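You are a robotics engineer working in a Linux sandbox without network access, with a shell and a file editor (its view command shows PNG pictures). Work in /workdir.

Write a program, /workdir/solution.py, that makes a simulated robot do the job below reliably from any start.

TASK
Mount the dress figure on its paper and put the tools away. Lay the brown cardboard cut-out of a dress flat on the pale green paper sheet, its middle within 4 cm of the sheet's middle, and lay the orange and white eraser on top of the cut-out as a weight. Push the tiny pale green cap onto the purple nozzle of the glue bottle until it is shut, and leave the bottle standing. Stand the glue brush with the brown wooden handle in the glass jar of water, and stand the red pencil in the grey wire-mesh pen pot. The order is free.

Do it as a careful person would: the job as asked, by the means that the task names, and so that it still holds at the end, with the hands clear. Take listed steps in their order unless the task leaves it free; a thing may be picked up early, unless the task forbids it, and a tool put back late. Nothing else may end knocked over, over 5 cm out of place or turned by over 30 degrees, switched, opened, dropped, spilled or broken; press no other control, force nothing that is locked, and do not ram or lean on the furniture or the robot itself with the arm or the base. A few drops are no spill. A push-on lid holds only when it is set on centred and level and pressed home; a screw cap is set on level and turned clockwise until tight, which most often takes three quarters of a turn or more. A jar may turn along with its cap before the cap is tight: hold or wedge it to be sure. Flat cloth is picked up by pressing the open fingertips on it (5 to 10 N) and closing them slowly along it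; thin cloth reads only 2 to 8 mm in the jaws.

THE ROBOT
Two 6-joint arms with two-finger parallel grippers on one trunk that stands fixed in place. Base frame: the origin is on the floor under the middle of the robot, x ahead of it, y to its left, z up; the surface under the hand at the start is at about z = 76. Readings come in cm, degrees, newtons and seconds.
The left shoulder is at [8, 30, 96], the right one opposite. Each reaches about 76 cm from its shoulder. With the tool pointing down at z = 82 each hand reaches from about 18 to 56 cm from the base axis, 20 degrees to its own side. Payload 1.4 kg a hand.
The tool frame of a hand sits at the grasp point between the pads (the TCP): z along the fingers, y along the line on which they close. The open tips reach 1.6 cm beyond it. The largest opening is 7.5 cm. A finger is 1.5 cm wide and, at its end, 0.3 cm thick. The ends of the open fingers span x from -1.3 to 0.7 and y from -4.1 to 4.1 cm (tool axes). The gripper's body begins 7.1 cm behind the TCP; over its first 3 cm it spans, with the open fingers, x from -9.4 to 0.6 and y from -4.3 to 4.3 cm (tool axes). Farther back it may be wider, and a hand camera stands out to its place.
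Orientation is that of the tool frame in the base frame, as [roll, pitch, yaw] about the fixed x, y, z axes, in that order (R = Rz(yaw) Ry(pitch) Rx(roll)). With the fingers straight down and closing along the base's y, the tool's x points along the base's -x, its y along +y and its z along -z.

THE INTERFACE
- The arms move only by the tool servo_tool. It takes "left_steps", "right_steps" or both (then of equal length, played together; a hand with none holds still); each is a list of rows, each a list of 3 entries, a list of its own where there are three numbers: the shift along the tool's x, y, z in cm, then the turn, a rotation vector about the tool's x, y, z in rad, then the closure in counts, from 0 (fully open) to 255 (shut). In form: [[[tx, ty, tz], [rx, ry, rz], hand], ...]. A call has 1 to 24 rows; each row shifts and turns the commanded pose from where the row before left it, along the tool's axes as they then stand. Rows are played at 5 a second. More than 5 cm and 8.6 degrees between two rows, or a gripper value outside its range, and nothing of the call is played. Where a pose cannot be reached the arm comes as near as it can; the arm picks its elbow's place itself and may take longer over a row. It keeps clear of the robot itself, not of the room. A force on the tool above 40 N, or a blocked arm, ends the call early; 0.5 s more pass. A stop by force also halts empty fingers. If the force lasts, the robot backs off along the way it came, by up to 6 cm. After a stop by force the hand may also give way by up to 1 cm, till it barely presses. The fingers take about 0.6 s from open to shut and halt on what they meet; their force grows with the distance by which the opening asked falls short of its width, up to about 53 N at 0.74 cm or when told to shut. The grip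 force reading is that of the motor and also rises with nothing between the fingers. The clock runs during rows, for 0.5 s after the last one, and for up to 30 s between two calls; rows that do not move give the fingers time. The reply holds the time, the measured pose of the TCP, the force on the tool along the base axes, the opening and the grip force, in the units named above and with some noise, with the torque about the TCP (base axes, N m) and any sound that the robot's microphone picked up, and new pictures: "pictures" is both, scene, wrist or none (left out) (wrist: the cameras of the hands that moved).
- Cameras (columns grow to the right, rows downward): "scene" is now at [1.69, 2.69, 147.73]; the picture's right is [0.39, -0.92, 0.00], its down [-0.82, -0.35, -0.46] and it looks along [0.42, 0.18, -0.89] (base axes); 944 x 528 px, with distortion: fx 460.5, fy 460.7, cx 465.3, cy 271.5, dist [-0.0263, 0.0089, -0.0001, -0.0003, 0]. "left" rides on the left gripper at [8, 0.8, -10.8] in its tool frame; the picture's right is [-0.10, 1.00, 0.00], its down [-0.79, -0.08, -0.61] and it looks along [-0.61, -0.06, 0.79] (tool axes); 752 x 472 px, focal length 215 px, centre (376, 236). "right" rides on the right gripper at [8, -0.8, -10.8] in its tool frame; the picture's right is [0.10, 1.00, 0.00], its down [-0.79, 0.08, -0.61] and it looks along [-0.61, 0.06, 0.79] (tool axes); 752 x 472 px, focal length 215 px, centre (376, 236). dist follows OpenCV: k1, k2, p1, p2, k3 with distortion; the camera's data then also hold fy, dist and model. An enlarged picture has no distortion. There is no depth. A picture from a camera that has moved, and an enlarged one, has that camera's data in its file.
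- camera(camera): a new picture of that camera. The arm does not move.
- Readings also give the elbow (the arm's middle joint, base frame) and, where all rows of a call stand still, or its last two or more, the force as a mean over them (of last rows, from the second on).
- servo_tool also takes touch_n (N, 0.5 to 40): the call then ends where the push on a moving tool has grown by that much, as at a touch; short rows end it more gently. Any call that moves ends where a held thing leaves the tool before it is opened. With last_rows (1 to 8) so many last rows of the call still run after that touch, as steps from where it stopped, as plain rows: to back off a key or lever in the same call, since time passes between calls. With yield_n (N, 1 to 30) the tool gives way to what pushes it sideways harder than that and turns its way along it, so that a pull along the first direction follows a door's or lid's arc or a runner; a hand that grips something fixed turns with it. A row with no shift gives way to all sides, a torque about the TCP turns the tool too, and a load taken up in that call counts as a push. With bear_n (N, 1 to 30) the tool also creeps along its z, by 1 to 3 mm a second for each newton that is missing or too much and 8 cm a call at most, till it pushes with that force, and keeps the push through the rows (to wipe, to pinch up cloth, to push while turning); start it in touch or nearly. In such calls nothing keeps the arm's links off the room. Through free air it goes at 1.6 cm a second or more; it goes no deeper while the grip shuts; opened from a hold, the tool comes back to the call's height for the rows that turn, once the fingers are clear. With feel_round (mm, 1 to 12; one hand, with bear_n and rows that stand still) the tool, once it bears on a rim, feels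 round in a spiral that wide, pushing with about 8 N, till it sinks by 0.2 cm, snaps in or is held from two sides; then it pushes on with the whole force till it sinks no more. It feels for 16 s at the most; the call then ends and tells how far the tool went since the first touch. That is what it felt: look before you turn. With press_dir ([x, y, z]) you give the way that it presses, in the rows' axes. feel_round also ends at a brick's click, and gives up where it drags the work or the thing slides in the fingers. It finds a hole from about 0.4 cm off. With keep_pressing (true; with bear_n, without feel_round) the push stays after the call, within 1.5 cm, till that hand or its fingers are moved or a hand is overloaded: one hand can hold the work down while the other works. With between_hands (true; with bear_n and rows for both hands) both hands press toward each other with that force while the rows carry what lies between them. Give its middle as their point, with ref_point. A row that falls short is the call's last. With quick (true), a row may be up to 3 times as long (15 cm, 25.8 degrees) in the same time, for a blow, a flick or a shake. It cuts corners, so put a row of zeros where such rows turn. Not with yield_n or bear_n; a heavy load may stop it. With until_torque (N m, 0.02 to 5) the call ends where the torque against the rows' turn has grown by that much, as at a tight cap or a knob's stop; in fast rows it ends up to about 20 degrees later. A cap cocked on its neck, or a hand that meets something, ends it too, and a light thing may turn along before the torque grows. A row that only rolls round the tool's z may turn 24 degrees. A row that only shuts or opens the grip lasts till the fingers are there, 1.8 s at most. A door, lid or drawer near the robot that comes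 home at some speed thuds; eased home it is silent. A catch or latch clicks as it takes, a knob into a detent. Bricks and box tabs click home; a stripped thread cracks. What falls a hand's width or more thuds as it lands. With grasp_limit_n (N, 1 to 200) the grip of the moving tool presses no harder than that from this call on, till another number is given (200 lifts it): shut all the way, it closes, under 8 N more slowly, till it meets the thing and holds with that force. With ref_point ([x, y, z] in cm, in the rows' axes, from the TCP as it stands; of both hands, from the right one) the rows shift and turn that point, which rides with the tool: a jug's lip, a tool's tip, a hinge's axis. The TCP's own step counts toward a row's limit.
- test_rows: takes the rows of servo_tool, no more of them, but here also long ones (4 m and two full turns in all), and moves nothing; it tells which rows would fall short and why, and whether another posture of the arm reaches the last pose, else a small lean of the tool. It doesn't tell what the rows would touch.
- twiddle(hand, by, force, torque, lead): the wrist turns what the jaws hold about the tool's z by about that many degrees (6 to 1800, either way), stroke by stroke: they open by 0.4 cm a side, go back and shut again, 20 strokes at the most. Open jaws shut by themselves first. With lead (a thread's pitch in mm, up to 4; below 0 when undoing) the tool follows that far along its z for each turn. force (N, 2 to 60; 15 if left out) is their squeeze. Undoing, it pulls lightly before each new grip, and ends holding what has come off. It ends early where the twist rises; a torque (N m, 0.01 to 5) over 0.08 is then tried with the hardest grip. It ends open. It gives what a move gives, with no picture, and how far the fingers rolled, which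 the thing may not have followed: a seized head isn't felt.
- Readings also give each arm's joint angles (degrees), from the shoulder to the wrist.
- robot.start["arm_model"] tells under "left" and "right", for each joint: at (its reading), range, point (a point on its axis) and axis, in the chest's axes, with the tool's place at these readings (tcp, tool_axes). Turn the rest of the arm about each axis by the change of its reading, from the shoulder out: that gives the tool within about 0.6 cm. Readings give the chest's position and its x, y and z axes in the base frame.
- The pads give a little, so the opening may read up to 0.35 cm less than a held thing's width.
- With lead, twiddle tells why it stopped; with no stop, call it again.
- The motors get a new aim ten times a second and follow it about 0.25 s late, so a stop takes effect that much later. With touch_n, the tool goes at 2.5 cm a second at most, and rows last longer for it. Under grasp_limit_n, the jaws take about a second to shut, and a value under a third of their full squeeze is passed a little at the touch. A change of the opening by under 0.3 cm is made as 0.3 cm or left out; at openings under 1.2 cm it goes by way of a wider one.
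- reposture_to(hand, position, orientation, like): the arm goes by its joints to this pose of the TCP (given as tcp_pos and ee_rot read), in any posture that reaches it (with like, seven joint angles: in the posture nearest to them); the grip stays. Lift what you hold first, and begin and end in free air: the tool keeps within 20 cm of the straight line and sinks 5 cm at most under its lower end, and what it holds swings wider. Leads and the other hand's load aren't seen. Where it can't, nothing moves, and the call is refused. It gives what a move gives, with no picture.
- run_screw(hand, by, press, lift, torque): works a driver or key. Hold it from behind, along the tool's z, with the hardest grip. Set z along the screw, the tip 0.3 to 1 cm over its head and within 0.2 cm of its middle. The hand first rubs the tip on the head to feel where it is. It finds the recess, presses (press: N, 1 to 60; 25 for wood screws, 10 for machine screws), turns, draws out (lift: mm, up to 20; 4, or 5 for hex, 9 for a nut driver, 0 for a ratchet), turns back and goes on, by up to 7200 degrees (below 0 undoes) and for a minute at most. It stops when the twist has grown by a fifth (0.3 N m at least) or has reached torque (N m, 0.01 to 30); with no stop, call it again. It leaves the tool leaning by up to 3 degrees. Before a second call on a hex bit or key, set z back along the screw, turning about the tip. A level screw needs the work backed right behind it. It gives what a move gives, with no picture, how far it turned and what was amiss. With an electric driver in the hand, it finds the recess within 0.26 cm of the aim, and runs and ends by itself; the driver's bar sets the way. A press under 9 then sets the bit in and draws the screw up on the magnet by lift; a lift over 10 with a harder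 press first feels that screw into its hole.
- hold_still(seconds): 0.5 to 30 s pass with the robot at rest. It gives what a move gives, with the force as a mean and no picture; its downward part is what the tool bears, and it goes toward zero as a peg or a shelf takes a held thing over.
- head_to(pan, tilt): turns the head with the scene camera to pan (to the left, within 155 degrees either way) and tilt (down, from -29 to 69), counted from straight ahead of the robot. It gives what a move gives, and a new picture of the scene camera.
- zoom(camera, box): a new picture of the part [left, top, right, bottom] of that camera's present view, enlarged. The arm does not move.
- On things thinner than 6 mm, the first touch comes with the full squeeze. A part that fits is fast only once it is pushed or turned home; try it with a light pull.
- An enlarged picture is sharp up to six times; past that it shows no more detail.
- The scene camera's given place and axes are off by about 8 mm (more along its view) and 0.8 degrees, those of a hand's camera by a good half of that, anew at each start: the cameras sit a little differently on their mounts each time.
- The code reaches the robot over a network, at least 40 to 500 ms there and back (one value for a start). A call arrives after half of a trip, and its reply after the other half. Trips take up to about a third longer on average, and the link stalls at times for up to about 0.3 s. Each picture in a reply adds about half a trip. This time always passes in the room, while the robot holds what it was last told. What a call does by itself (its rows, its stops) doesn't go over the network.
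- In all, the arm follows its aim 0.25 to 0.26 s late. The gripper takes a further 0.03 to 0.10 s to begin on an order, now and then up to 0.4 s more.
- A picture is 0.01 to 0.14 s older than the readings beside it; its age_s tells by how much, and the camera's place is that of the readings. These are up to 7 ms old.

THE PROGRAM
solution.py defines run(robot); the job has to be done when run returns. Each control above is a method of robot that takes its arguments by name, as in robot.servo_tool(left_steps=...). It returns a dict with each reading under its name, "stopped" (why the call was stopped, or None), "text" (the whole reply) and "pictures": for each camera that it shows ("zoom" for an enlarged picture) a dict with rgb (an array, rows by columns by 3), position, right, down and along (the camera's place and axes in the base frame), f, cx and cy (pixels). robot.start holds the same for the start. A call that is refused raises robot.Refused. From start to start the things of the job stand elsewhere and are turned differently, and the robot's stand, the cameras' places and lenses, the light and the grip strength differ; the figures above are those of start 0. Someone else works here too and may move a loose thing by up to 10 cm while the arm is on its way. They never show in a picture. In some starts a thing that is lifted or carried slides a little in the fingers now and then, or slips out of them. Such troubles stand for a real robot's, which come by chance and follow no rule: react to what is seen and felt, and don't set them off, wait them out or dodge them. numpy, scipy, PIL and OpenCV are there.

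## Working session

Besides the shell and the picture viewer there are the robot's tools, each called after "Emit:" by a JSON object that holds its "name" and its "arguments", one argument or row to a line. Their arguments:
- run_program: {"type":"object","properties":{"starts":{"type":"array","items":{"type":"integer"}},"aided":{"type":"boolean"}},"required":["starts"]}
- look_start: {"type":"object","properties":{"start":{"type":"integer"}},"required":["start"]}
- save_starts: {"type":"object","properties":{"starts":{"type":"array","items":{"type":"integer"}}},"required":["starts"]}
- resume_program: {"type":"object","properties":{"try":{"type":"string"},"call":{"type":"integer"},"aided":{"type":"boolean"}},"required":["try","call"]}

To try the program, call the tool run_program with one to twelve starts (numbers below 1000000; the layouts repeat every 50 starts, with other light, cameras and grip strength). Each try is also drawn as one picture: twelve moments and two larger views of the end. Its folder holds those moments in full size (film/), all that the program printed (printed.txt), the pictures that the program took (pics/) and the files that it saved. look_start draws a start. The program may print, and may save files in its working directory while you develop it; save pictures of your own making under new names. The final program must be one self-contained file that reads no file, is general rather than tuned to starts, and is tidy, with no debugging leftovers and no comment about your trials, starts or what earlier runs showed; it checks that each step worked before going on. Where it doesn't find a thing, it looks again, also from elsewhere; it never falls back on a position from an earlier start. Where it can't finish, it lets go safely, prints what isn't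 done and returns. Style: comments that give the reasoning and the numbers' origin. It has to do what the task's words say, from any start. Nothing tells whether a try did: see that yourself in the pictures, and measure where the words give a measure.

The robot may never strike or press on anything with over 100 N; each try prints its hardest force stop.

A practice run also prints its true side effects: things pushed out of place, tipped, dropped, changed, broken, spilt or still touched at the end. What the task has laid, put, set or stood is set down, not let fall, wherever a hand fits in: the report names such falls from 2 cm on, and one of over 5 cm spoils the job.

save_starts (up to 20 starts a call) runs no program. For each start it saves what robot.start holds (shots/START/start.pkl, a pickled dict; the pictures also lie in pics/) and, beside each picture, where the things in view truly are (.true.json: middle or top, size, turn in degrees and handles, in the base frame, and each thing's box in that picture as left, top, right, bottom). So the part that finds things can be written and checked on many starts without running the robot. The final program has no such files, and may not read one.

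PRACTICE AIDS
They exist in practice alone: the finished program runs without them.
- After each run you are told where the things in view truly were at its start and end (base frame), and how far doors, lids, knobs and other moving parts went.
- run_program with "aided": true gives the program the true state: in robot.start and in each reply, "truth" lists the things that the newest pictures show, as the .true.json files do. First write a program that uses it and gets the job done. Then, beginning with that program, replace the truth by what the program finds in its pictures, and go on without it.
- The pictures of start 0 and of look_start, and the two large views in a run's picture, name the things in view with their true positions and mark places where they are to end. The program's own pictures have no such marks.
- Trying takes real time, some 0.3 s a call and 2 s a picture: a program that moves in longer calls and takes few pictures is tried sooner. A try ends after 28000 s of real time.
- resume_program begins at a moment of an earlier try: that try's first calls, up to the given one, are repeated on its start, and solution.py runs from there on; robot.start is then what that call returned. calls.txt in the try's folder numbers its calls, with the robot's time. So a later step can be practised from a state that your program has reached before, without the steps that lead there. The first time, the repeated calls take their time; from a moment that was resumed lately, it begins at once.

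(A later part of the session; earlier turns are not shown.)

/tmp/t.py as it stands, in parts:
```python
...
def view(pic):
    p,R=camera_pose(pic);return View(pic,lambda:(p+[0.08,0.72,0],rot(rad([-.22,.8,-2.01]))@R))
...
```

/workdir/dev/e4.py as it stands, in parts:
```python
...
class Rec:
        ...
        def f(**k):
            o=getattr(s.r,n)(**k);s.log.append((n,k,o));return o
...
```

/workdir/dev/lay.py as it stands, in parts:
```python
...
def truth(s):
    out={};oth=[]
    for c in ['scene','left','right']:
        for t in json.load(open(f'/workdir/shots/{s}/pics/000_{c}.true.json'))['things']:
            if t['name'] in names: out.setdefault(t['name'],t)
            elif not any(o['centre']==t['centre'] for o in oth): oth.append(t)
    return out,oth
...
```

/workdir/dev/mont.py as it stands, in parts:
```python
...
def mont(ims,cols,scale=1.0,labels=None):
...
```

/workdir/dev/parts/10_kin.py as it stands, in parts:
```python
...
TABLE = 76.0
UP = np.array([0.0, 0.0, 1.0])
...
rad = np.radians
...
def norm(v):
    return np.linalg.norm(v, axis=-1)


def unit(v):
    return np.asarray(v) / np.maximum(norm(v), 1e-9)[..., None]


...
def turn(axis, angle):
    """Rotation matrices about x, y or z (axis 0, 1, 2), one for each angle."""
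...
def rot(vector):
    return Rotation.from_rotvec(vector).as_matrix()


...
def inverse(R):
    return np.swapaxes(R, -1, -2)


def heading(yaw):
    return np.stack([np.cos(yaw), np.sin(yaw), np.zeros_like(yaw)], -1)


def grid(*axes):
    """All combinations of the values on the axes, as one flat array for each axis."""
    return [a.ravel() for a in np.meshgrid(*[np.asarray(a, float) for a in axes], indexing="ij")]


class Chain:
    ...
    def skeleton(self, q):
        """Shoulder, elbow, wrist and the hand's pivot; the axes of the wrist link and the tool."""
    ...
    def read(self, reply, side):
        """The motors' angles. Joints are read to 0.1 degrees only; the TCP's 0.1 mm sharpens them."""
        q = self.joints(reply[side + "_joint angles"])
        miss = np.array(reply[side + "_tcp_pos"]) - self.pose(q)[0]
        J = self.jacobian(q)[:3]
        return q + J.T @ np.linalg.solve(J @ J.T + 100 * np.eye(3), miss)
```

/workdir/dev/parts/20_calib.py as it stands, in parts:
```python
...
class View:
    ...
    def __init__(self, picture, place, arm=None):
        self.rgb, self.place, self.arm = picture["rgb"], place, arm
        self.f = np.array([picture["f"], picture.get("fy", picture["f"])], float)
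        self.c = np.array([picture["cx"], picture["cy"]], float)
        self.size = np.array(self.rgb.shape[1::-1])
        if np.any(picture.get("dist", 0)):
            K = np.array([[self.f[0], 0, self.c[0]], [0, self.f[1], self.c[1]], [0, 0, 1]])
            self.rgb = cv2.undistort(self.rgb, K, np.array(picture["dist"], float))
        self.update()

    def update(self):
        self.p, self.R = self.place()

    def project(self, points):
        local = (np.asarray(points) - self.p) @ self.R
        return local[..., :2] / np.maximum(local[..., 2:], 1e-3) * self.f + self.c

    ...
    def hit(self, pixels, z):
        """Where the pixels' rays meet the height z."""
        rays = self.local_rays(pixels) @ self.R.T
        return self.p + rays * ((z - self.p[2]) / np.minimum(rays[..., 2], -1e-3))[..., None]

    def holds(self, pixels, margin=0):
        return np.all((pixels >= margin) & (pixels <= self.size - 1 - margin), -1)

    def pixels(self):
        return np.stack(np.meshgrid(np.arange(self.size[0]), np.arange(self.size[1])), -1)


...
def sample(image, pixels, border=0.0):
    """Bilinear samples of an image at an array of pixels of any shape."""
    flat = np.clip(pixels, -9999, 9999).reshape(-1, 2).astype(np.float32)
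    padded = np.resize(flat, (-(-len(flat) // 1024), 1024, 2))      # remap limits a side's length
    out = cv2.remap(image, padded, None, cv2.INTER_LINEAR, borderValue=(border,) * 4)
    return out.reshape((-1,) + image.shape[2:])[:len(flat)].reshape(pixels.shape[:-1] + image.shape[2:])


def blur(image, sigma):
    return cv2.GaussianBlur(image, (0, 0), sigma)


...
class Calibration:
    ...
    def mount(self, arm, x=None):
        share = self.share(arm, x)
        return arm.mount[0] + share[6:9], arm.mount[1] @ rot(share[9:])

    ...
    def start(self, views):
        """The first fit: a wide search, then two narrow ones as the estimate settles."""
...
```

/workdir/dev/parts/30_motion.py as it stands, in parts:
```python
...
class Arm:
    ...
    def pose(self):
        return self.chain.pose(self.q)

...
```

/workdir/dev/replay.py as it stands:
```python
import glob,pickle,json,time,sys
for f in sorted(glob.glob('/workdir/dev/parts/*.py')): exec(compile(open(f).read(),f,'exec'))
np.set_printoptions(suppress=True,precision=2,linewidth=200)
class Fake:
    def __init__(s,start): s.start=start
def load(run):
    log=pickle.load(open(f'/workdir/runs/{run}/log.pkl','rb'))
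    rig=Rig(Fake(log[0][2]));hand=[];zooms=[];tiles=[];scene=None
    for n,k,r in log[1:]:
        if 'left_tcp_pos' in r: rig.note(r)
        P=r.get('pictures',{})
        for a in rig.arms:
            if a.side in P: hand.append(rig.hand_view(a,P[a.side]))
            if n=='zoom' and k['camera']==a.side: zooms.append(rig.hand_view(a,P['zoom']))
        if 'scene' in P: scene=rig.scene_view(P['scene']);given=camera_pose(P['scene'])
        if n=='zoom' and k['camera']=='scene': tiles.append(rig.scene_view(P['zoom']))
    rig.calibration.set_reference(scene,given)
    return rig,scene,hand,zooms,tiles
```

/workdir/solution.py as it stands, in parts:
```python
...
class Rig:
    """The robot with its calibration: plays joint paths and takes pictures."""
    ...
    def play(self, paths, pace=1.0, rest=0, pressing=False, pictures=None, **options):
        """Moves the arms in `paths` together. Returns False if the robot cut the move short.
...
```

View /tmp/m.png

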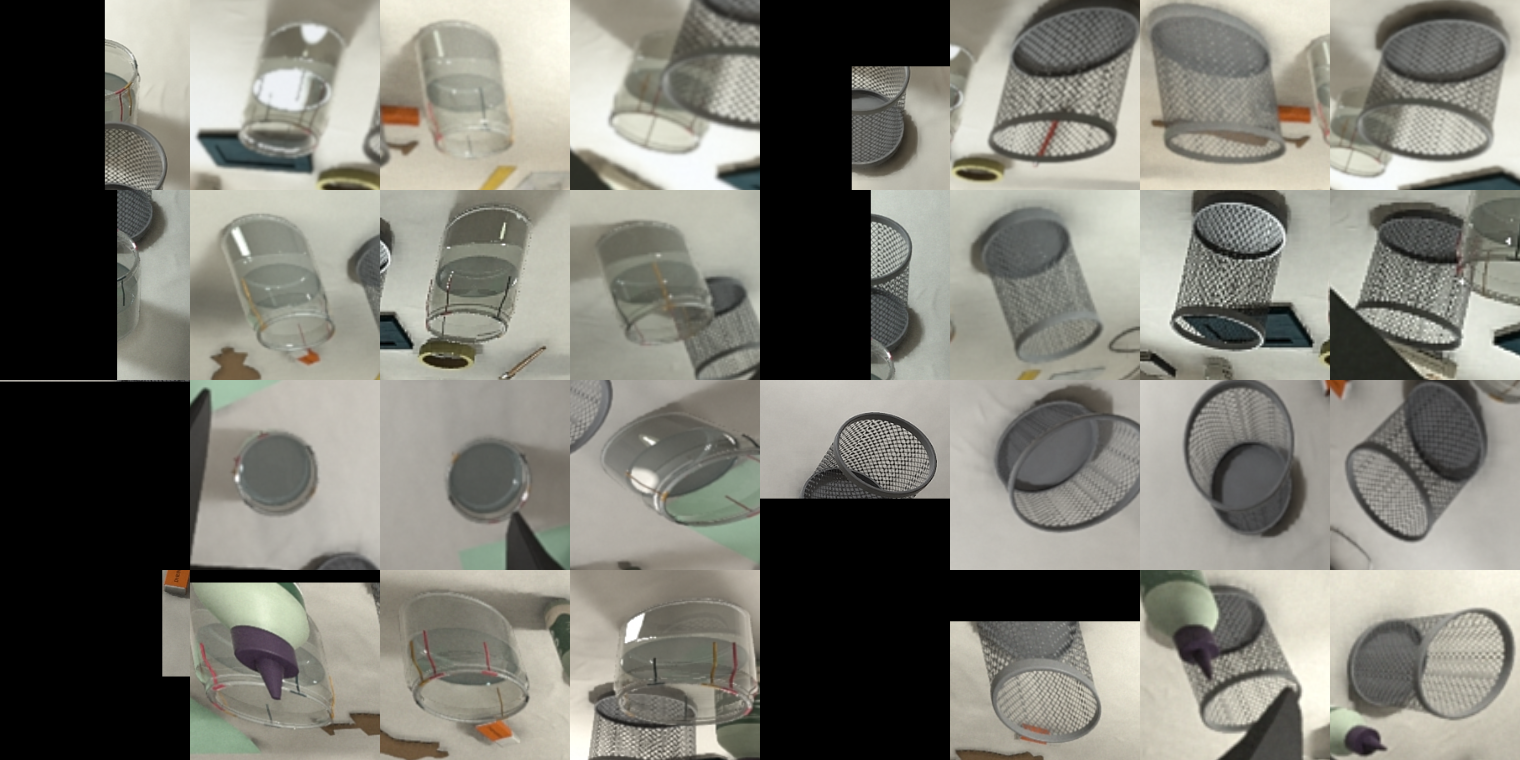

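```bash
cd /workdir; cat > /tmp/c.py <<'E'
exec(open('/workdir/dev/replay.py').read())
sys.path.insert(0,'/workdir/dev');from mont import mont;from lay import truth
ims=[]
for s in (53,59,62,69,79,87,95,99):
    rig,scene,hand,zooms,tiles=load(f'009_start{s}');rig.calibration.start(hand)
    for v in tiles: v.update()
    t=tiles[0];px=scene.project(t.hit(t.pixels()[::8,::8],76.));print(s,sample(scene.rgb,px).mean((0,1)),t.rgb.mean((0,1)))
    T=truth(s%50)[0]
    for n,rr,dz in (('glue bottle cap',2.5,0),('glue bottle',6,2)):
        P=np.array(T[n]['centre'])+[0,0,dz]
        def crop(v):
            c=v.project(P);r=rr*v.f[0]/((P-v.p)@v.R[:,2]);a=np.linspace(-r,r,120)
            return sample(v.rgb,c+np.stack(np.meshgrid(a,a),-1))[...,::-1]
        ok=lambda v:(P-v.p)@v.R[:,2]>5 and v.holds(v.project(P),20)
        t=min(tiles,key=lambda v:norm(v.project(P)-v.size/2))
        hv=sorted([v for v in hand if ok(v)],key=lambda v:norm(P-v.p))[:4]
        ims+=[crop(v) for v in ([t,scene]+hv+[scene]*4)[:6]]
cv2.imwrite('/tmp/m.png',mont(ims,12))
E
python3 /tmp/c.py
```

```text
53 [191.59 186.73 170.4 ] [178.97 173.74 156.72]
59 [153.1  148.72 136.39] [134.58 130.65 119.66]
62 [176.12 178.85 167.97] [169.05 171.77 161.23]
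69 [177.31 174.84 159.42] [158.88 156.53 142.38]
79 [156.43 144.07 128.12] [141.39 130.04 115.6 ]
87 [202.44 197.59 179.99] [186.12 180.68 162.47]
95 [172.03 169.79 157.32] [163.05 160.81 148.7 ]
99 [164.63 163.57 154.1 ] [152.98 151.94 142.95]
```

View /tmp/m.png

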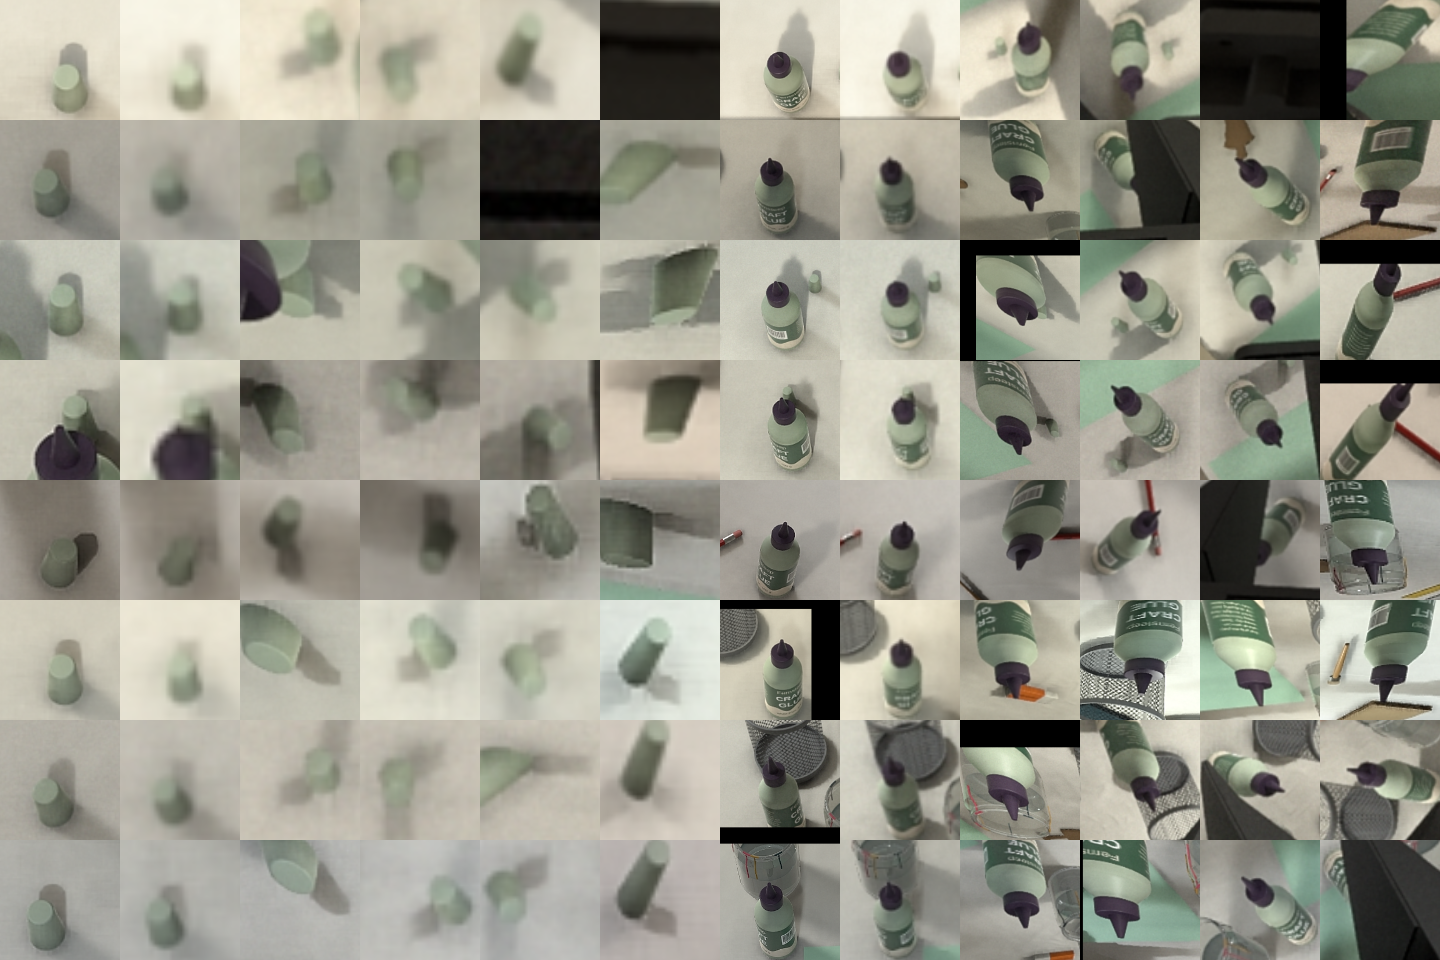

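```bash
cd /workdir; cat > dev/parts/25_see.py <<'E'


# ---------------------------------------------------------------- finding things

def ramp(x, zero, one):
    return np.clip((x - zero) / (one - zero), 0, 1)


# How much a pixel is of a colour, from three log ratios to the white table: lightness,
# green against red and blue, and red against blue. Shadows change the first one only.
COLOURS = {
    "sheet": lambda light, green, warm: ramp(green, 0.01, 0.13) * ramp(warm, 0.2, 0.05),
    "mint": lambda light, green, warm: (ramp(green, 0.005, 0.09) * ramp(warm, 0.3, 0.15)
                                        * ramp(light, -1.6, -1.2)),
    "label": lambda light, green, warm: ramp(green, 0.04, 0.15) * ramp(light, -0.5, -0.9) * ramp(warm, 0.2, 0.05),
    "brown": lambda light, green, warm: (ramp(warm, 0.08, 0.45) * ramp(warm, 1.1, 0.8)
                                         * ramp(np.abs(green - 0.04), 0.2, 0.1)),
    "orange": lambda light, green, warm: ramp(warm, 0.45, 1.2) * ramp(np.abs(green - 0.08), 0.3, 0.15),
    "red": lambda light, green, warm: ramp(green, -0.03, -0.28) * ramp(warm, 0.1, 0.4),
    "purple": lambda light, green, warm: ramp(green, -0.02, -0.17) * ramp(warm, 0.3, 0.1) * ramp(light, -0.3, -0.8),
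    "grey": lambda light, green, warm: (ramp(light, 0.3, -1.1) * ramp(light, -2.0, -1.5)
                                        * ramp(np.hypot(2 * green, warm), 0.4, 0.22)),
}


def colour_map(view, name):
    if not view.maps:
        level = np.log(blur(view.rgb.astype(np.float32), 0.7) + 8)
        red, green, blue = np.moveaxis(level, -1, 0)
        ratios = np.stack([level.mean(-1), green - (red + blue) / 2, red - blue], -1)
        # The table is the least green of what is bright; the sheet is nearly as bright.
        bright = ratios[::5, ::5][view.rgb[::5, ::5].max(-1) < 250]
        bright = bright[bright[:, 0] >= np.percentile(bright[:, 0], 65)]
        table = bright[bright[:, 1] <= np.percentile(bright[:, 1], 50)]
        view.maps["ratios"] = np.moveaxis(ratios - np.median(table, 0), -1, 0)
    if name not in view.maps:
        view.maps[name] = COLOURS[name](*view.maps["ratios"]).astype(np.float32)
    return view.maps[name]


class Edge:
    """Points on the border of a patch of one colour, with their outward normals.

    An edge that faces away from the camera is seen `rise` higher (the top of a side wall).
    `depth` is how far inward from each point the patch has its middle.
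    """

    def __init__(self, colour, weight, points, normals, depth, rise=0.0):
        self.colour, self.weight, self.rise = colour, weight, rise
        self.points, self.normals = np.float32(points), np.float32(normals)
        self.depth = np.float32(np.broadcast_to(depth, len(points)))


def slab(colour, profile, low, high, count):
    """The edge of a flat thing, symmetric about x; `profile` lists (x, half width)."""
    half = np.array(profile, float)
    loop = np.vstack([half, half[::-1] * [1, -1], half[:1]])
    length = np.r_[0, np.cumsum(norm(np.diff(loop, axis=0)))]
    at = (np.arange(count) + 0.5) / count * length[-1]
    here, ahead = (np.column_stack([np.interp(s, length, c) for c in loop.T] + [np.full(count, low)])
                   for s in (at, at + 0.01))
    return Edge(colour, 1.0, here, unit(np.cross(UP, ahead - here)), half[:, 1].max() / 2, high - low)


def arc(colour, weight, z, radius, middle, half=80, count=7, outward=1, depth=9.0):
    """Part of a circle round a thing's z axis; angles are degrees from the side facing the camera."""
    out = heading(rad(middle + np.linspace(-half, half, count)))
    return Edge(colour, weight, radius * out + z * UP, outward * out, min(radius, depth))


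def flanks(colour, weight, profile, count):
    """The two side lines of a round thing; `profile` lists (z, radius)."""
    levels, radii = np.transpose(profile)
    z, side = grid(np.linspace(levels[0], levels[-1], 2 * count + 1)[1::2], [-1, 1])
    radius, out = np.interp(z, levels, radii), np.outer(side, [0, 1, 0])
    return Edge(colour, weight, radius[:, None] * out + np.outer(z, UP), out, radius)


def end(colour, weight, z, outward):
    return Edge(colour, weight, [z * UP], [outward * UP], 1.0)


class Shape:
    """What a thing looks like. Round things turn about their z axis to face each camera.

    `rest` is its attitude on the table and `level` the height of its origin there; `symmetry` is the turn
    after which it looks the same (0: any). It is searched for on a grid of `step`, where
    `core` (a height above its origin) has the first edge's colour.
    """

    def __init__(self, edges, round_, symmetry, core, step=0.5, rest=np.eye(3), level=0.0):
        self.edges, self.round, self.core, self.step = edges, round_, core, step
        self.rest, self.level = rest, level
        self.reach = max(norm((e.points @ rest.T)[:, :2]).max() for e in edges)
        self.turns = np.arange(0, symmetry, 1.3 * step / self.reach) if symmetry else np.zeros(1)

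    def score(self, view, p, R, gap):
        """For each pose, the share of the outline that shows as a step in colour (1: all of it)."""
        eye = view.p - p
        if self.round:
            side = unit(np.cross(R[..., 2], eye))
            R = np.stack([np.cross(side, R[..., 2]), side, R[..., 2]], -1)
        axes, origin = np.float32(inverse(R) @ view.R), np.float32(-eye @ view.R)[:, None]
        total = 0.0
        for edge in self.edges:
            points = edge.points @ axes + origin
            normals = edge.normals @ axes
            if edge.rise:
                points += edge.rise * axes[:, 2:] * (np.sum(points * normals, -1, keepdims=True) > 0)
            local = np.stack([points - np.minimum(gap, edge.depth)[:, None] * normals, points + gap * normals])
            pixels = local[..., :2] / np.maximum(local[..., 2:], 0.1) * np.float32(view.f) + np.float32(view.c)
            inner, outer = sample(colour_map(view, edge.colour), pixels, np.nan)
            # Steps in grey are faint on glass and mesh, so they count in full sooner.
            step = np.nan_to_num(inner - outer)
            soft = 0.08 if edge.colour == "grey" else 0.4
            total = total + edge.weight * (1 + soft) * np.mean(step / (np.abs(step) + soft), -1)
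        return total / sum(edge.weight for edge in self.edges)

    def joint_score(self, views, p, R, gap):
        """The mean of the best third of the views: a thing may be hidden in the others."""
        scores = np.sort([self.score(view, p, R, gap) for view in views], 0)
        return scores[-max(min(len(views), 1), len(views) // 3):].mean(0)

    def search(self, view, box, count=3):
        """The likeliest places on the table within box = (x0, x1, y0, y1), from one picture."""
        x, y = grid(np.arange(*box[:2], self.step), np.arange(*box[2:], self.step))
        p = np.column_stack([x, y, np.full(len(x), TABLE + self.level)])
        p = p[sample(colour_map(view, self.edges[0].colour), view.project(p + self.core * UP)) > 0.3]
        R = turn(2, self.turns) @ self.rest
        scores = np.array([self.score(view, p, np.broadcast_to(r, (len(p), 3, 3)), self.step) for r in R]
                          if len(p) else [[]])
        found = []
        while len(found) < count and scores.size and scores.max() > 0.15:
            k, i = np.unravel_index(scores.argmax(), scores.shape)
            found.append((p[i], R[k]))
            scores[:, norm(p - p[i]) < 3] = 0
        return found

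    def refine(self, views, p, R, moves, gaps):
        """Climbs the score over `moves` (rows of shift and turn for a step of 1 cm), ever finer."""
        steps = np.transpose(grid(*[[0, -1, 1]] * len(moves))) @ moves
        for gap in gaps:
            for size in (gap, gap / 2, gap / 4):
                for _ in range(6):
                    ps, Rs = p + size * steps[:, :3], rot(size * steps[:, 3:]) @ R
                    best = sum(self.score(view, ps, Rs, gap) for view in views).argmax()
                    p, R = ps[best], Rs[best]
                    if best == 0:
                        break
        return p, R

    def slides(self):
        """The moves of a thing that stays on the table."""
        return np.eye(6)[[0, 1, 5][:2 + (len(self.turns) > 1)]] * [1, 1, 1, 1, 1, 1 / self.reach]


# Sizes in cm, measured on enlarged pictures.
LYING = turn(1, np.pi / 2)
DRESS = [(-8.6, 2.4), (-8.2, 2.35), (-7.65, 0.65), (-3.95, 0.65), (-3.8, 3.35), (-1.5, 3.25), (0.3, 2.7),
         (1.75, 1.95), (2.85, 1.3), (4.5, 1.65), (6.2, 2.2), (6.95, 0.6), (8.0, 0.75), (8.6, 0.3)]
SHAPES = {
    "sheet": Shape([slab("sheet", [(-14.75, 10.5), (14.75, 10.5)], 0.1, 0.1, 40)], False, np.pi, 0, step=1.5),
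    "cut-out": Shape([slab("brown", DRESS, 0.2, 0.3, 56)], False, 2 * np.pi, 0.3, step=0.6),
    # Only the orange sleeve stands out; the white end juts 2.3 cm from one of its ends.
    "eraser": Shape([slab("orange", [(-1.95, 1.1), (1.95, 1.1)], 0.0, 1.2, 24)], False, np.pi, 1.2),
    "pencil": Shape([flanks("red", 1, [(-6.7, 0.39), (6.7, 0.39)], 12), end("red", 0.1, -6.7, -1),
                     end("red", 0.1, 6.7, 1)], True, np.pi, 0, rest=LYING, level=0.4),
    "brush": Shape([flanks("brown", 1, [(-9.2, 0.2), (-1, 0.55), (2, 0.58), (4.8, 0.48)], 10),
                    flanks("brown", 0.3, [(7.1, 0.85), (9.2, 0.9)], 2), end("brown", 0.1, -9.2, -1),
                    end("brown", 0.1, 4.8, 1), end("brown", 0.1, 7.1, -1), end("brown", 0.1, 9.2, 1)],
                   True, 2 * np.pi, 0, rest=LYING, level=0.6),
    "cap": Shape([flanks("mint", 1, [(0, 0.75), (2.3, 0.52)], 4), arc("mint", 0.8, 0, 0.75, 0),
                  arc("mint", 0.8, 2.3, 0.52, 180)], True, 0, 1.2, step=0.3),
    "bottle": Shape([flanks("purple", 1, [(9.3, 1.12), (10.5, 1.1)], 3), arc("purple", 1, 9.3, 1.12, 0),
                     arc("purple", 0.7, 10.5, 1.1, 180), flanks("purple", 0.5, [(11.6, 0.33), (12.8, 0.17)], 3),
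                     flanks("label", 0.8, [(2, 1.95), (6, 1.95)], 4)], True, 0, 10.0, step=0.4),
    "jar": Shape([arc("grey", 1.5, 4.8, 3.15, 180, count=11), arc("grey", 0.7, 4.8, 3.15, 0, 50),
                  flanks("grey", 1, [(0.5, 3.45), (4.8, 3.45)], 4), arc("grey", 1, 0, 3.4, 0)], True, 0, 4.8, step=0.4),
    "pot": Shape([arc("grey", 1, 0.3, 3.8, 180), arc("grey", 1, 0, 3.95, 0), flanks("grey", 1, [(1, 3.9), (9, 3.9)], 5),
                  arc("grey", 1, 9.8, 4.0, 180, count=11, depth=0.2),
                  arc("grey", 1, 9.3, 3.75, 180, 60, outward=-1, depth=0.2),
                  arc("grey", 1, 9.6, 3.75, 0, 60, outward=-1, depth=0.2)], True, 0, 0.3, step=0.4),
}
E
python3 - <<'E'
import re
p='/workdir/dev/parts/20_calib.py';s=open(p).read()
s=s.replace("""        self.size = np.array(self.rgb.shape[1::-1])
""","""        self.size, self.maps = np.array(self.rgb.shape[1::-1]), {}
""")
open(p,'w').write(s)
E
cat > dev/t_see.py <<'E'
exec(open('/workdir/dev/replay.py').read())
sys.path.insert(0,'/workdir/dev');from mont import mont;from lay import truth
NAME={'sheet':'green paper sheet','cut-out':'cardboard dress cut-out','eraser':'eraser','pencil':'pencil','brush':'glue brush','cap':'glue bottle cap','bottle':'glue bottle','jar':'brush water jar','pot':'pen pot'}
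def tpos(T,n):
    t=T[NAME[n]];c=np.array(t['centre'][:2]);y=rad(t.get('yaw',0));h=np.array([np.cos(y),np.sin(y)])
    if n=='sheet': return np.mean(t['corners'],0)[:2]
    return c+h*{'eraser':-1.15,'pencil':0.4}.get(n,0)
if __name__=='__main__':
  for s in (53,59,62,69,79,87,95,99):
    rig,scene,hand,zooms,tiles=load(f'009_start{s}');rig.calibration.start(hand);T=truth(s%50)[0];V=[scene]+hand;o=[]
    for n,sh in SHAPES.items():
        t=time.time();C=[c for v in V[:int(sys.argv[1])] for c in sh.search(v,(5,85,-60,55))];t=time.time()-t
        if not C: o.append(n+' none');continue
        S=sh.joint_score(V,np.array([c[0] for c in C]),np.array([c[1] for c in C]),sh.step);p,R=C[S.argmax()]
        other=max([x for x,c in zip(S,C) if norm(c[0]-p)>3]+[0])
        sc=np.array([sh.score(v,p[None],R[None],sh.step)[0] for v in V]);best=[V[i] for i in np.argsort(-sc)[:4]]
        p,R=sh.refine(best,p,R,sh.slides(),[sh.step,sh.step/2]);e=p[:2]-tpos(T,n)
        o.append(f"{n[:3]} {S.max():.2f}/{other:.2f} s{sc[0]:.2f} ({e[0]:+.1f},{e[1]:+.1f}) {t:.1f}s")
    print(s,' | '.join(o))
E
python3 dev/t_see.py 1
```

```text
53 she 0.77/0.43 s0.61 (-0.6,-0.7) 0.0s | cut 0.86/0.47 s0.84 (-0.9,-0.6) 0.3s | era 0.59/0.31 s0.64 (-1.0,-0.5) 0.0s | pen 0.95/0.00 s0.85 (-0.9,-0.2) 0.0s | bru 0.70/0.60 s0.74 (-1.2,-0.2) 0.2s | cap 0.82/0.31 s0.79 (-1.1,-0.4) 0.0s | bot 0.63/0.29 s0.68 (-1.3,-0.6) 0.0s | jar 0.54/0.30 s0.58 (-0.9,-0.2) 0.1s | pot 0.50/0.21 s0.36 (-0.8,-0.3) 0.1s
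59 she 0.72/0.32 s0.63 (+0.7,-0.1) 0.0s | cut 0.90/0.39 s0.87 (+0.1,+0.6) 0.2s | era 0.77/0.40 s0.71 (+0.5,+0.5) 0.0s | pen 0.89/0.73 s0.73 (-0.8,+1.1) 0.0s | bru 0.81/0.59 s0.92 (-0.8,+0.7) 0.2s | cap 0.90/0.32 s0.76 (-0.5,+0.4) 0.0s | bot 0.48/0.25 s0.55 (-0.1,+0.4) 0.0s | jar 0.65/0.49 s0.66 (-0.2,+0.8) 0.1s | pot 0.62/0.14 s0.59 (-0.5,+0.9) 0.1s
62 she 0.94/0.00 s0.99 (-0.9,-0.5) 0.0s | cut 0.92/0.21 s0.89 (-0.9,-0.7) 0.4s | era 0.63/0.16 s0.64 (-0.9,-0.6) 0.0s | pen 0.96/0.68 s0.97 (-0.1,-0.1) 0.0s | bru 0.78/0.66 s0.84 (+0.2,-0.2) 0.4s | cap 0.86/0.43 s0.86 (-0.3,-0.2) 0.0s | bot 0.66/0.29 s0.73 (-0.2,+0.0) 0.0s | jar 0.61/0.25 s0.66 (-0.7,-0.8) 0.1s | pot 0.73/0.16 s0.65 (-0.2,-0.9) 0.1s
69 she 0.91/0.00 s0.97 (-0.4,-1.0) 0.0s | cut 0.94/0.44 s0.91 (-0.2,-1.5) 0.7s | era 0.80/0.16 s0.64 (+0.2,-1.8) 0.0s | pen 0.97/0.00 s0.90 (+0.1,-0.6) 0.0s | bru 0.84/0.63 s0.91 (+0.4,-0.1) 0.5s | cap 0.39/0.35 s0.56 (+25.9,+28.0) 0.0s | bot 0.69/0.00 s0.66 (-0.0,-0.6) 0.0s | jar 0.63/0.29 s0.65 (+0.0,-1.2) 0.1s | pot 0.65/0.19 s0.66 (+0.5,-1.2) 0.1s
79 she 0.30/0.29 s0.29 (+56.8,+3.7) 0.0s | cut 0.64/0.38 s0.71 (-1.2,-0.6) 0.9s | era 0.78/0.19 s0.90 (-1.2,-1.1) 0.0s | pen 0.90/0.69 s0.91 (-0.7,+0.1) 0.0s | bru 0.95/0.69 s0.91 (-0.4,+0.2) 0.7s | cap 0.83/0.41 s0.84 (-0.8,+0.0) 0.0s | bot 0.62/0.00 s0.69 (-0.7,-0.0) 0.0s | jar 0.56/0.47 s0.67 (-0.9,-0.1) 0.1s | pot 0.53/0.19 s0.58 (-0.8,-0.5) 0.1s
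87 she 0.91/0.00 s0.97 (-0.9,-0.5) 0.0s | cut 0.94/0.40 s0.91 (-0.7,-0.7) 0.3s | era 0.72/0.38 s0.72 (-0.5,-0.5) 0.0s | pen 0.92/0.63 s0.98 (-0.8,-0.1) 0.0s | bru 0.95/0.69 s0.93 (-0.5,+0.1) 0.2s | cap 0.89/0.35 s0.81 (-0.7,-0.2) 0.0s | bot 0.58/0.26 s0.59 (-0.5,-0.3) 0.0s | jar 0.60/0.39 s0.65 (-0.7,-0.5) 0.1s | pot 0.62/0.17 s0.61 (-0.4,-0.3) 0.1s
95 she 0.76/0.41 s0.63 (-0.4,-0.2) 0.0s | cut 0.92/0.38 s0.91 (-0.5,-0.1) 0.2s | era 0.68/0.31 s0.69 (-0.7,+0.0) 0.0s | pen 0.82/0.57 s0.94 (-0.7,+0.6) 0.0s | bru 0.96/0.68 s0.94 (-0.8,+0.3) 0.2s | cap 0.85/0.34 s0.84 (-0.9,+0.4) 0.0s | bot 0.46/0.27 s0.69 (-0.3,+0.2) 0.0s | jar 0.34/0.31 s0.58 (+2.2,+0.6) 0.1s | pot 0.63/0.22 s0.57 (-0.5,+0.2) 0.1s
99 she 0.96/0.00 s0.99 (-0.2,+0.1) 0.0s | cut 0.90/0.49 s0.88 (-0.3,+0.7) 0.2s | era 0.78/0.38 s0.85 (-0.7,+0.8) 0.0s | pen 0.82/0.65 s0.91 (-1.0,+0.8) 0.0s | bru 0.76/0.68 s0.94 (-1.6,+1.1) 0.2s | cap 0.88/0.36 s0.85 (-1.0,+0.6) 0.0s | bot 0.62/0.24 s0.71 (-0.7,+0.6) 0.0s | jar 0.49/0.37 s0.60 (-1.0,+0.8) 0.1s | pot 0.66/0.20 s0.72 (-0.6,+1.1) 0.1s
```

```bash
cd /workdir; python3 - <<'E'
import pickle
log=pickle.load(open('runs/006_start0/log.pkl','rb'))
print(type(log),len(log));
for r in log[:4]+log[-3:]: print(type(r), (list(r.keys())[:4], list(r.get('pictures',{}))) if isinstance(r,dict) else r[:1])
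E
cat dev/e3.py | head -50
```

```text
<class 'list'> 60
<class 'dict'> (['stopped', 'text', 'clock', 'left_tcp_pos'], ['scene', 'right', 'left'])
<class 'dict'> (['stopped', 'text', 'clock', 'left_tcp_pos'], [])
<class 'dict'> (['stopped', 'text', 'clock', 'left_tcp_pos'], [])
<class 'dict'> (['stopped', 'text', 'clock', 'left_tcp_pos'], ['scene'])
<class 'dict'> (['stopped', 'text', 'clock', 'left_tcp_pos'], ['right'])
<class 'dict'> (['stopped', 'text', 'clock', 'left_tcp_pos'], ['right'])
<class 'dict'> (['stopped', 'text', 'clock', 'left_tcp_pos'], [])
def run(robot):
    log=[];L=Arm(robot,'left',log);R=Arm(robot,'right',log)
    import builtins; pr=builtins.print; quiet=lambda *a,**k:None; builtins.print=quiet
    L.go([20,58,100],down(60))
    R.go([40,-30,105],down(0))
    log.append(robot.head_to(pan=-20,tilt=50))
    base=eul([80,0,0])@down(0)
    for roll in (-100,-60,-30,0,30,60,100):
        r=R.go([48,0,104],base@eul([0,0,roll]),pictures='scene')
        c=proj(r['pictures']['scene'],[48,-12,106])[0]
        log.append(robot.zoom(camera='scene',box=[int(c[0]-180),int(c[1]-100),int(c[0]+180),int(c[1]+100)]))
    R.go([40,-30,100],down(0))
    builtins.print=pr
    R.go([36,-42,82],down(0))
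    def raw(rows,**kw):
        r=robot.servo_tool(right_steps=rows,**kw);R.last=r;log.append(r)
        print(rows[0],len(rows),kw,'->',r['clock'],r['right_tcp_pos'],r['right_ee_rot'],r['right_wrist_force'],r.get('right_mean force'),r['stopped'])
        return r
    Z=[[0,0,0],[0,0,0],0]
    for d in (0.1,0.1,0.1,-0.1,-0.1,-0.1,-0.1): raw([[[d,0,0],[0,0,0],0],Z])
    for d in (0.1,0.1,0.1,-0.1,-0.1,-0.1,-0.1): raw([[[0,d,0],[0,0,0],0],Z])
    r=raw([[[0,0,0.3],[0,0,0],0]]*22,touch_n=4);print(r['text'].split('left_tcp')[0],r['text'].split('chest pos')[0].split('right_elbow')[1])
    raw([Z]*3)
    for i in range(6): raw([[[0,0,0.25],[0,0,0],0],Z,Z])
    raw([[[0,0,-1],[0,0,0],0]]*4+[Z,Z])
    for i in range(12): raw([[[0,0,0.3],[0,0,0],0],Z,Z])
    raw([[[0,0,-1],[0,0,0],0]]*2+[Z,Z])
    r=raw([Z]*10,bear_n=5);print(r['text'].split('left_tcp')[0],r['text'].split('chest pos')[0].split('right_elbow')[1])
    raw([Z]*3)
    raw([[[0,0,-1],[0,0,0],0]]*4+[Z,Z])
    print(robot.test_rows(right_steps=[[[30,0,-3],[0,0,0],0]])['text'])
    pickle.dump([robot.start]+log,open('log.pkl','wb'))
```

```bash
cd /workdir; cat > dev/parts/28_body.py <<'E'


# ---------------------------------------------------------------- keeping clear

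def hand_spheres(width):
    """Rows of centre and radius, in tool axes, that fill the hand at an opening.

    A finger is a plate that widens from 1.4 cm at its tip to 10 cm at the palm, and thickens
    from 0.3 to 2.4 cm. Behind the palm come the motor, and the camera on its boom.
    """
    spheres = []
    for z, r, back, count in ((1.35, 0.25, -0.7, 2), (0, 0.4, -2.1, 3), (-1.6, 0.65, -3.6, 3),
                              (-3.3, 0.9, -5.2, 4), (-5.2, 1.2, -8.6, 4)):
        spheres += [(x, side * (width / 2 + r), z, r) for x in np.linspace(0.65 - r, back, count) for side in (-1, 1)]
    spheres += [(x, y, -7.3, 1.4) for x in np.linspace(-0.6, -8.4, 4) for y in (-3, 0, 3)]
    return np.array(spheres + [(-4.4, 0, -11, 3.2), (-4.4, 0, -14.5, 3.2), (1, 0, -12.2, 1.5),
                               (5, 0, -12.2, 1.5), (8.8, 0, -11.9, 2.8)])


def arm_spheres(chain, q):
    """Centres and radii along the arm, from the wrist's motor back to the upper arm."""
    shoulder, elbow, wrist, pivot, link, _ = chain.skeleton(q)
    centres = [pivot - 5 * link[..., 0], pivot - 8 * link[..., 0], pivot]
    centres += [wrist + (elbow - wrist) * t for t in (0, 0.2, 0.4, 0.6, 0.8, 1)]
    centres += [elbow + (shoulder - elbow) * t for t in (0.25, 0.5)]
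    return np.stack(centres, -2), np.array([3.5, 3.5, 3.5, 4.5, 4, 4, 4, 4.5, 5.5, 4.5, 4.5])
E
cat > dev/rec.py <<'E'
import pickle
class Rec:
    def __init__(s,r): s.r=r;s.start=r.start;s.log=[('start',{},r.start)];s.Refused=r.Refused
    def __getattr__(s,n):
        def f(**k):
            o=getattr(s.r,n)(**k);s.log.append((n,k,o));return o
        return f
E
cat > /tmp/g.py <<'E'
exec(open('/workdir/dev/replay.py').read())
rig,scene,hand,zooms,tiles=load('009_start53');L,R=rig.arms;ch=R.chain;H=hand_spheres(7.5)
def ok(q):
    p,Rm=ch.pose(q);c=p[...,None,:]+H[:,:3]@inverse(Rm);a,r=arm_spheres(ch,q);c=np.concatenate([c,a],-2);r=np.r_[H[:,3],r]
    return ((c[...,2]-r).min(-1)>91.5)&((c[...,1]+r).max(-1)<-3)&((c[...,0]-r).min(-1)>3)&(((c[...,0]-r)[...,:-3].min(-1))>19)&((c[...,0]+r).max(-1)<72)
rng=np.random.default_rng(1);Q=[rad([0,24,78,76,0,0])]
while len(Q)<29:
    q=rad(rng.uniform([-30,-10,20,10,-70,-110],[40,60,115,85,70,110]))
    if not ok(np.linspace(Q[-1],q,20)).all(): continue
    p,Rm=ch.pose(q);e=p+Rm@R.mount[0];A=Rm@R.mount[1]
    if e[2]>116: continue
    x,y=grid(np.arange(28,72,4),np.arange(-50,20,4));l=(np.c_[x,y,0*x+76]-e)@A;u=l[:,:2]/l[:,2:]*215
    vis=(l[:,2]>0)&(np.abs(u)<[360,220]).all(1)&~((u[:,1]>-20)&(np.abs(u[:,0])<180))&(norm(l)<65)
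    if vis.sum()>60: Q.append(q)
print(ok(np.linspace(Q[-1],Q[0],20)).all())
print(np.round(np.degrees(Q)).astype(int).tolist())
E
python3 /tmp/g.py
```

```text
True
[[0, 24, 78, 76, 0, 0], [5, 45, 48, 68, 4, -77], [-15, 45, 46, 78, 2, -43], [3, 35, 56, 84, -13, -44], [-18, 54, 35, 67, -26, -31], [-18, 48, 49, 58, -20, -63], [1, 46, 42, 74, 30, -66], [9, 38, 50, 75, -13, -77], [-13, 35, 70, 52, -40, -40], [19, 28, 64, 45, 25, -58], [10, 36, 59, 66, 5, 104], [-2, 48, 58, 38, -51, 81], [-6, 35, 69, 85, -34, 11], [1, 48, 32, 75, -13, 78], [0, 59, 34, 57, -41, -36], [-3, 25, 86, 40, -47, 73], [13, 25, 63, 36, -37, -89], [1, 55, 25, 64, 17, -56], [-20, 49, 50, 66, -52, -6], [-3, 38, 72, 71, -30, 79], [-2, 43, 43, 62, -10, 103], [17, 41, 47, 74, -18, 45], [3, 50, 24, 65, -57, -86], [6, 30, 88, 82, -38, 105], [-28, 32, 79, 80, -47, 95], [2, 55, 21, 77, -9, -103], [18, 34, 41, 73, -27, -69], [2, 31, 58, 49, 17, -45], [11, 51, 34, 82, 18, 97]]
```

```bash
cd /workdir; cat > dev/e5.py <<'E'
SURVEY=[[35,5,100,62,40,30],[-15,8,108,80,-35,50],[32,-5,112,64,20,-85],[5,25,85,25,-30,-40],[-5,50,30,80,5,-70]]
MORE=[[0, 24, 78, 76, 0, 0], [5, 45, 48, 68, 4, -77], [-15, 45, 46, 78, 2, -43], [3, 35, 56, 84, -13, -44], [-18, 54, 35, 67, -26, -31], [-18, 48, 49, 58, -20, -63], [1, 46, 42, 74, 30, -66], [9, 38, 50, 75, -13, -77], [-13, 35, 70, 52, -40, -40], [19, 28, 64, 45, 25, -58], [10, 36, 59, 66, 5, 104], [-2, 48, 58, 38, -51, 81], [-6, 35, 69, 85, -34, 11], [1, 48, 32, 75, -13, 78], [0, 59, 34, 57, -41, -36], [-3, 25, 86, 40, -47, 73], [13, 25, 63, 36, -37, -89], [1, 55, 25, 64, 17, -56], [-20, 49, 50, 66, -52, -6], [-3, 38, 72, 71, -30, 79], [-2, 43, 43, 62, -10, 103], [17, 41, 47, 74, -18, 45], [3, 50, 24, 65, -57, -86], [6, 30, 88, 82, -38, 105], [-28, 32, 79, 80, -47, 95], [2, 55,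 21, 77, -9, -103], [18, 34, 41, 73, -27, -69], [2, 31, 58, 49, 17, -45], [11, 51, 34, 82, 18, 97]]
PARK=[-75,18,81,81,0,0]
def run(robot):
    robot=Rec(robot);rig=Rig(robot);L,R=rig.arms
    def both(q,**k): return rig.play({R:[q],L:[q*[-1,1,1,1,-1,-1]]},rest=1,**k)
    ok=[both(rad([0,24,78,76,0,0]))]
    for p in SURVEY+MORE: ok.append(both(rad(p),pictures='wrist'))
    both(rad([0,24,78,76,0,0]))
    ok.append(both(rad(PARK)))
    robot.head_to(pan=0,tilt=58)
    robot.zoom(camera='scene',box=[222,100,722,380])
    print(ok)
    pickle.dump(robot.log,open('log.pkl','wb'))
E
cat dev/parts/*.py dev/rec.py dev/e5.py > solution.py
```

```text
(no output)
```

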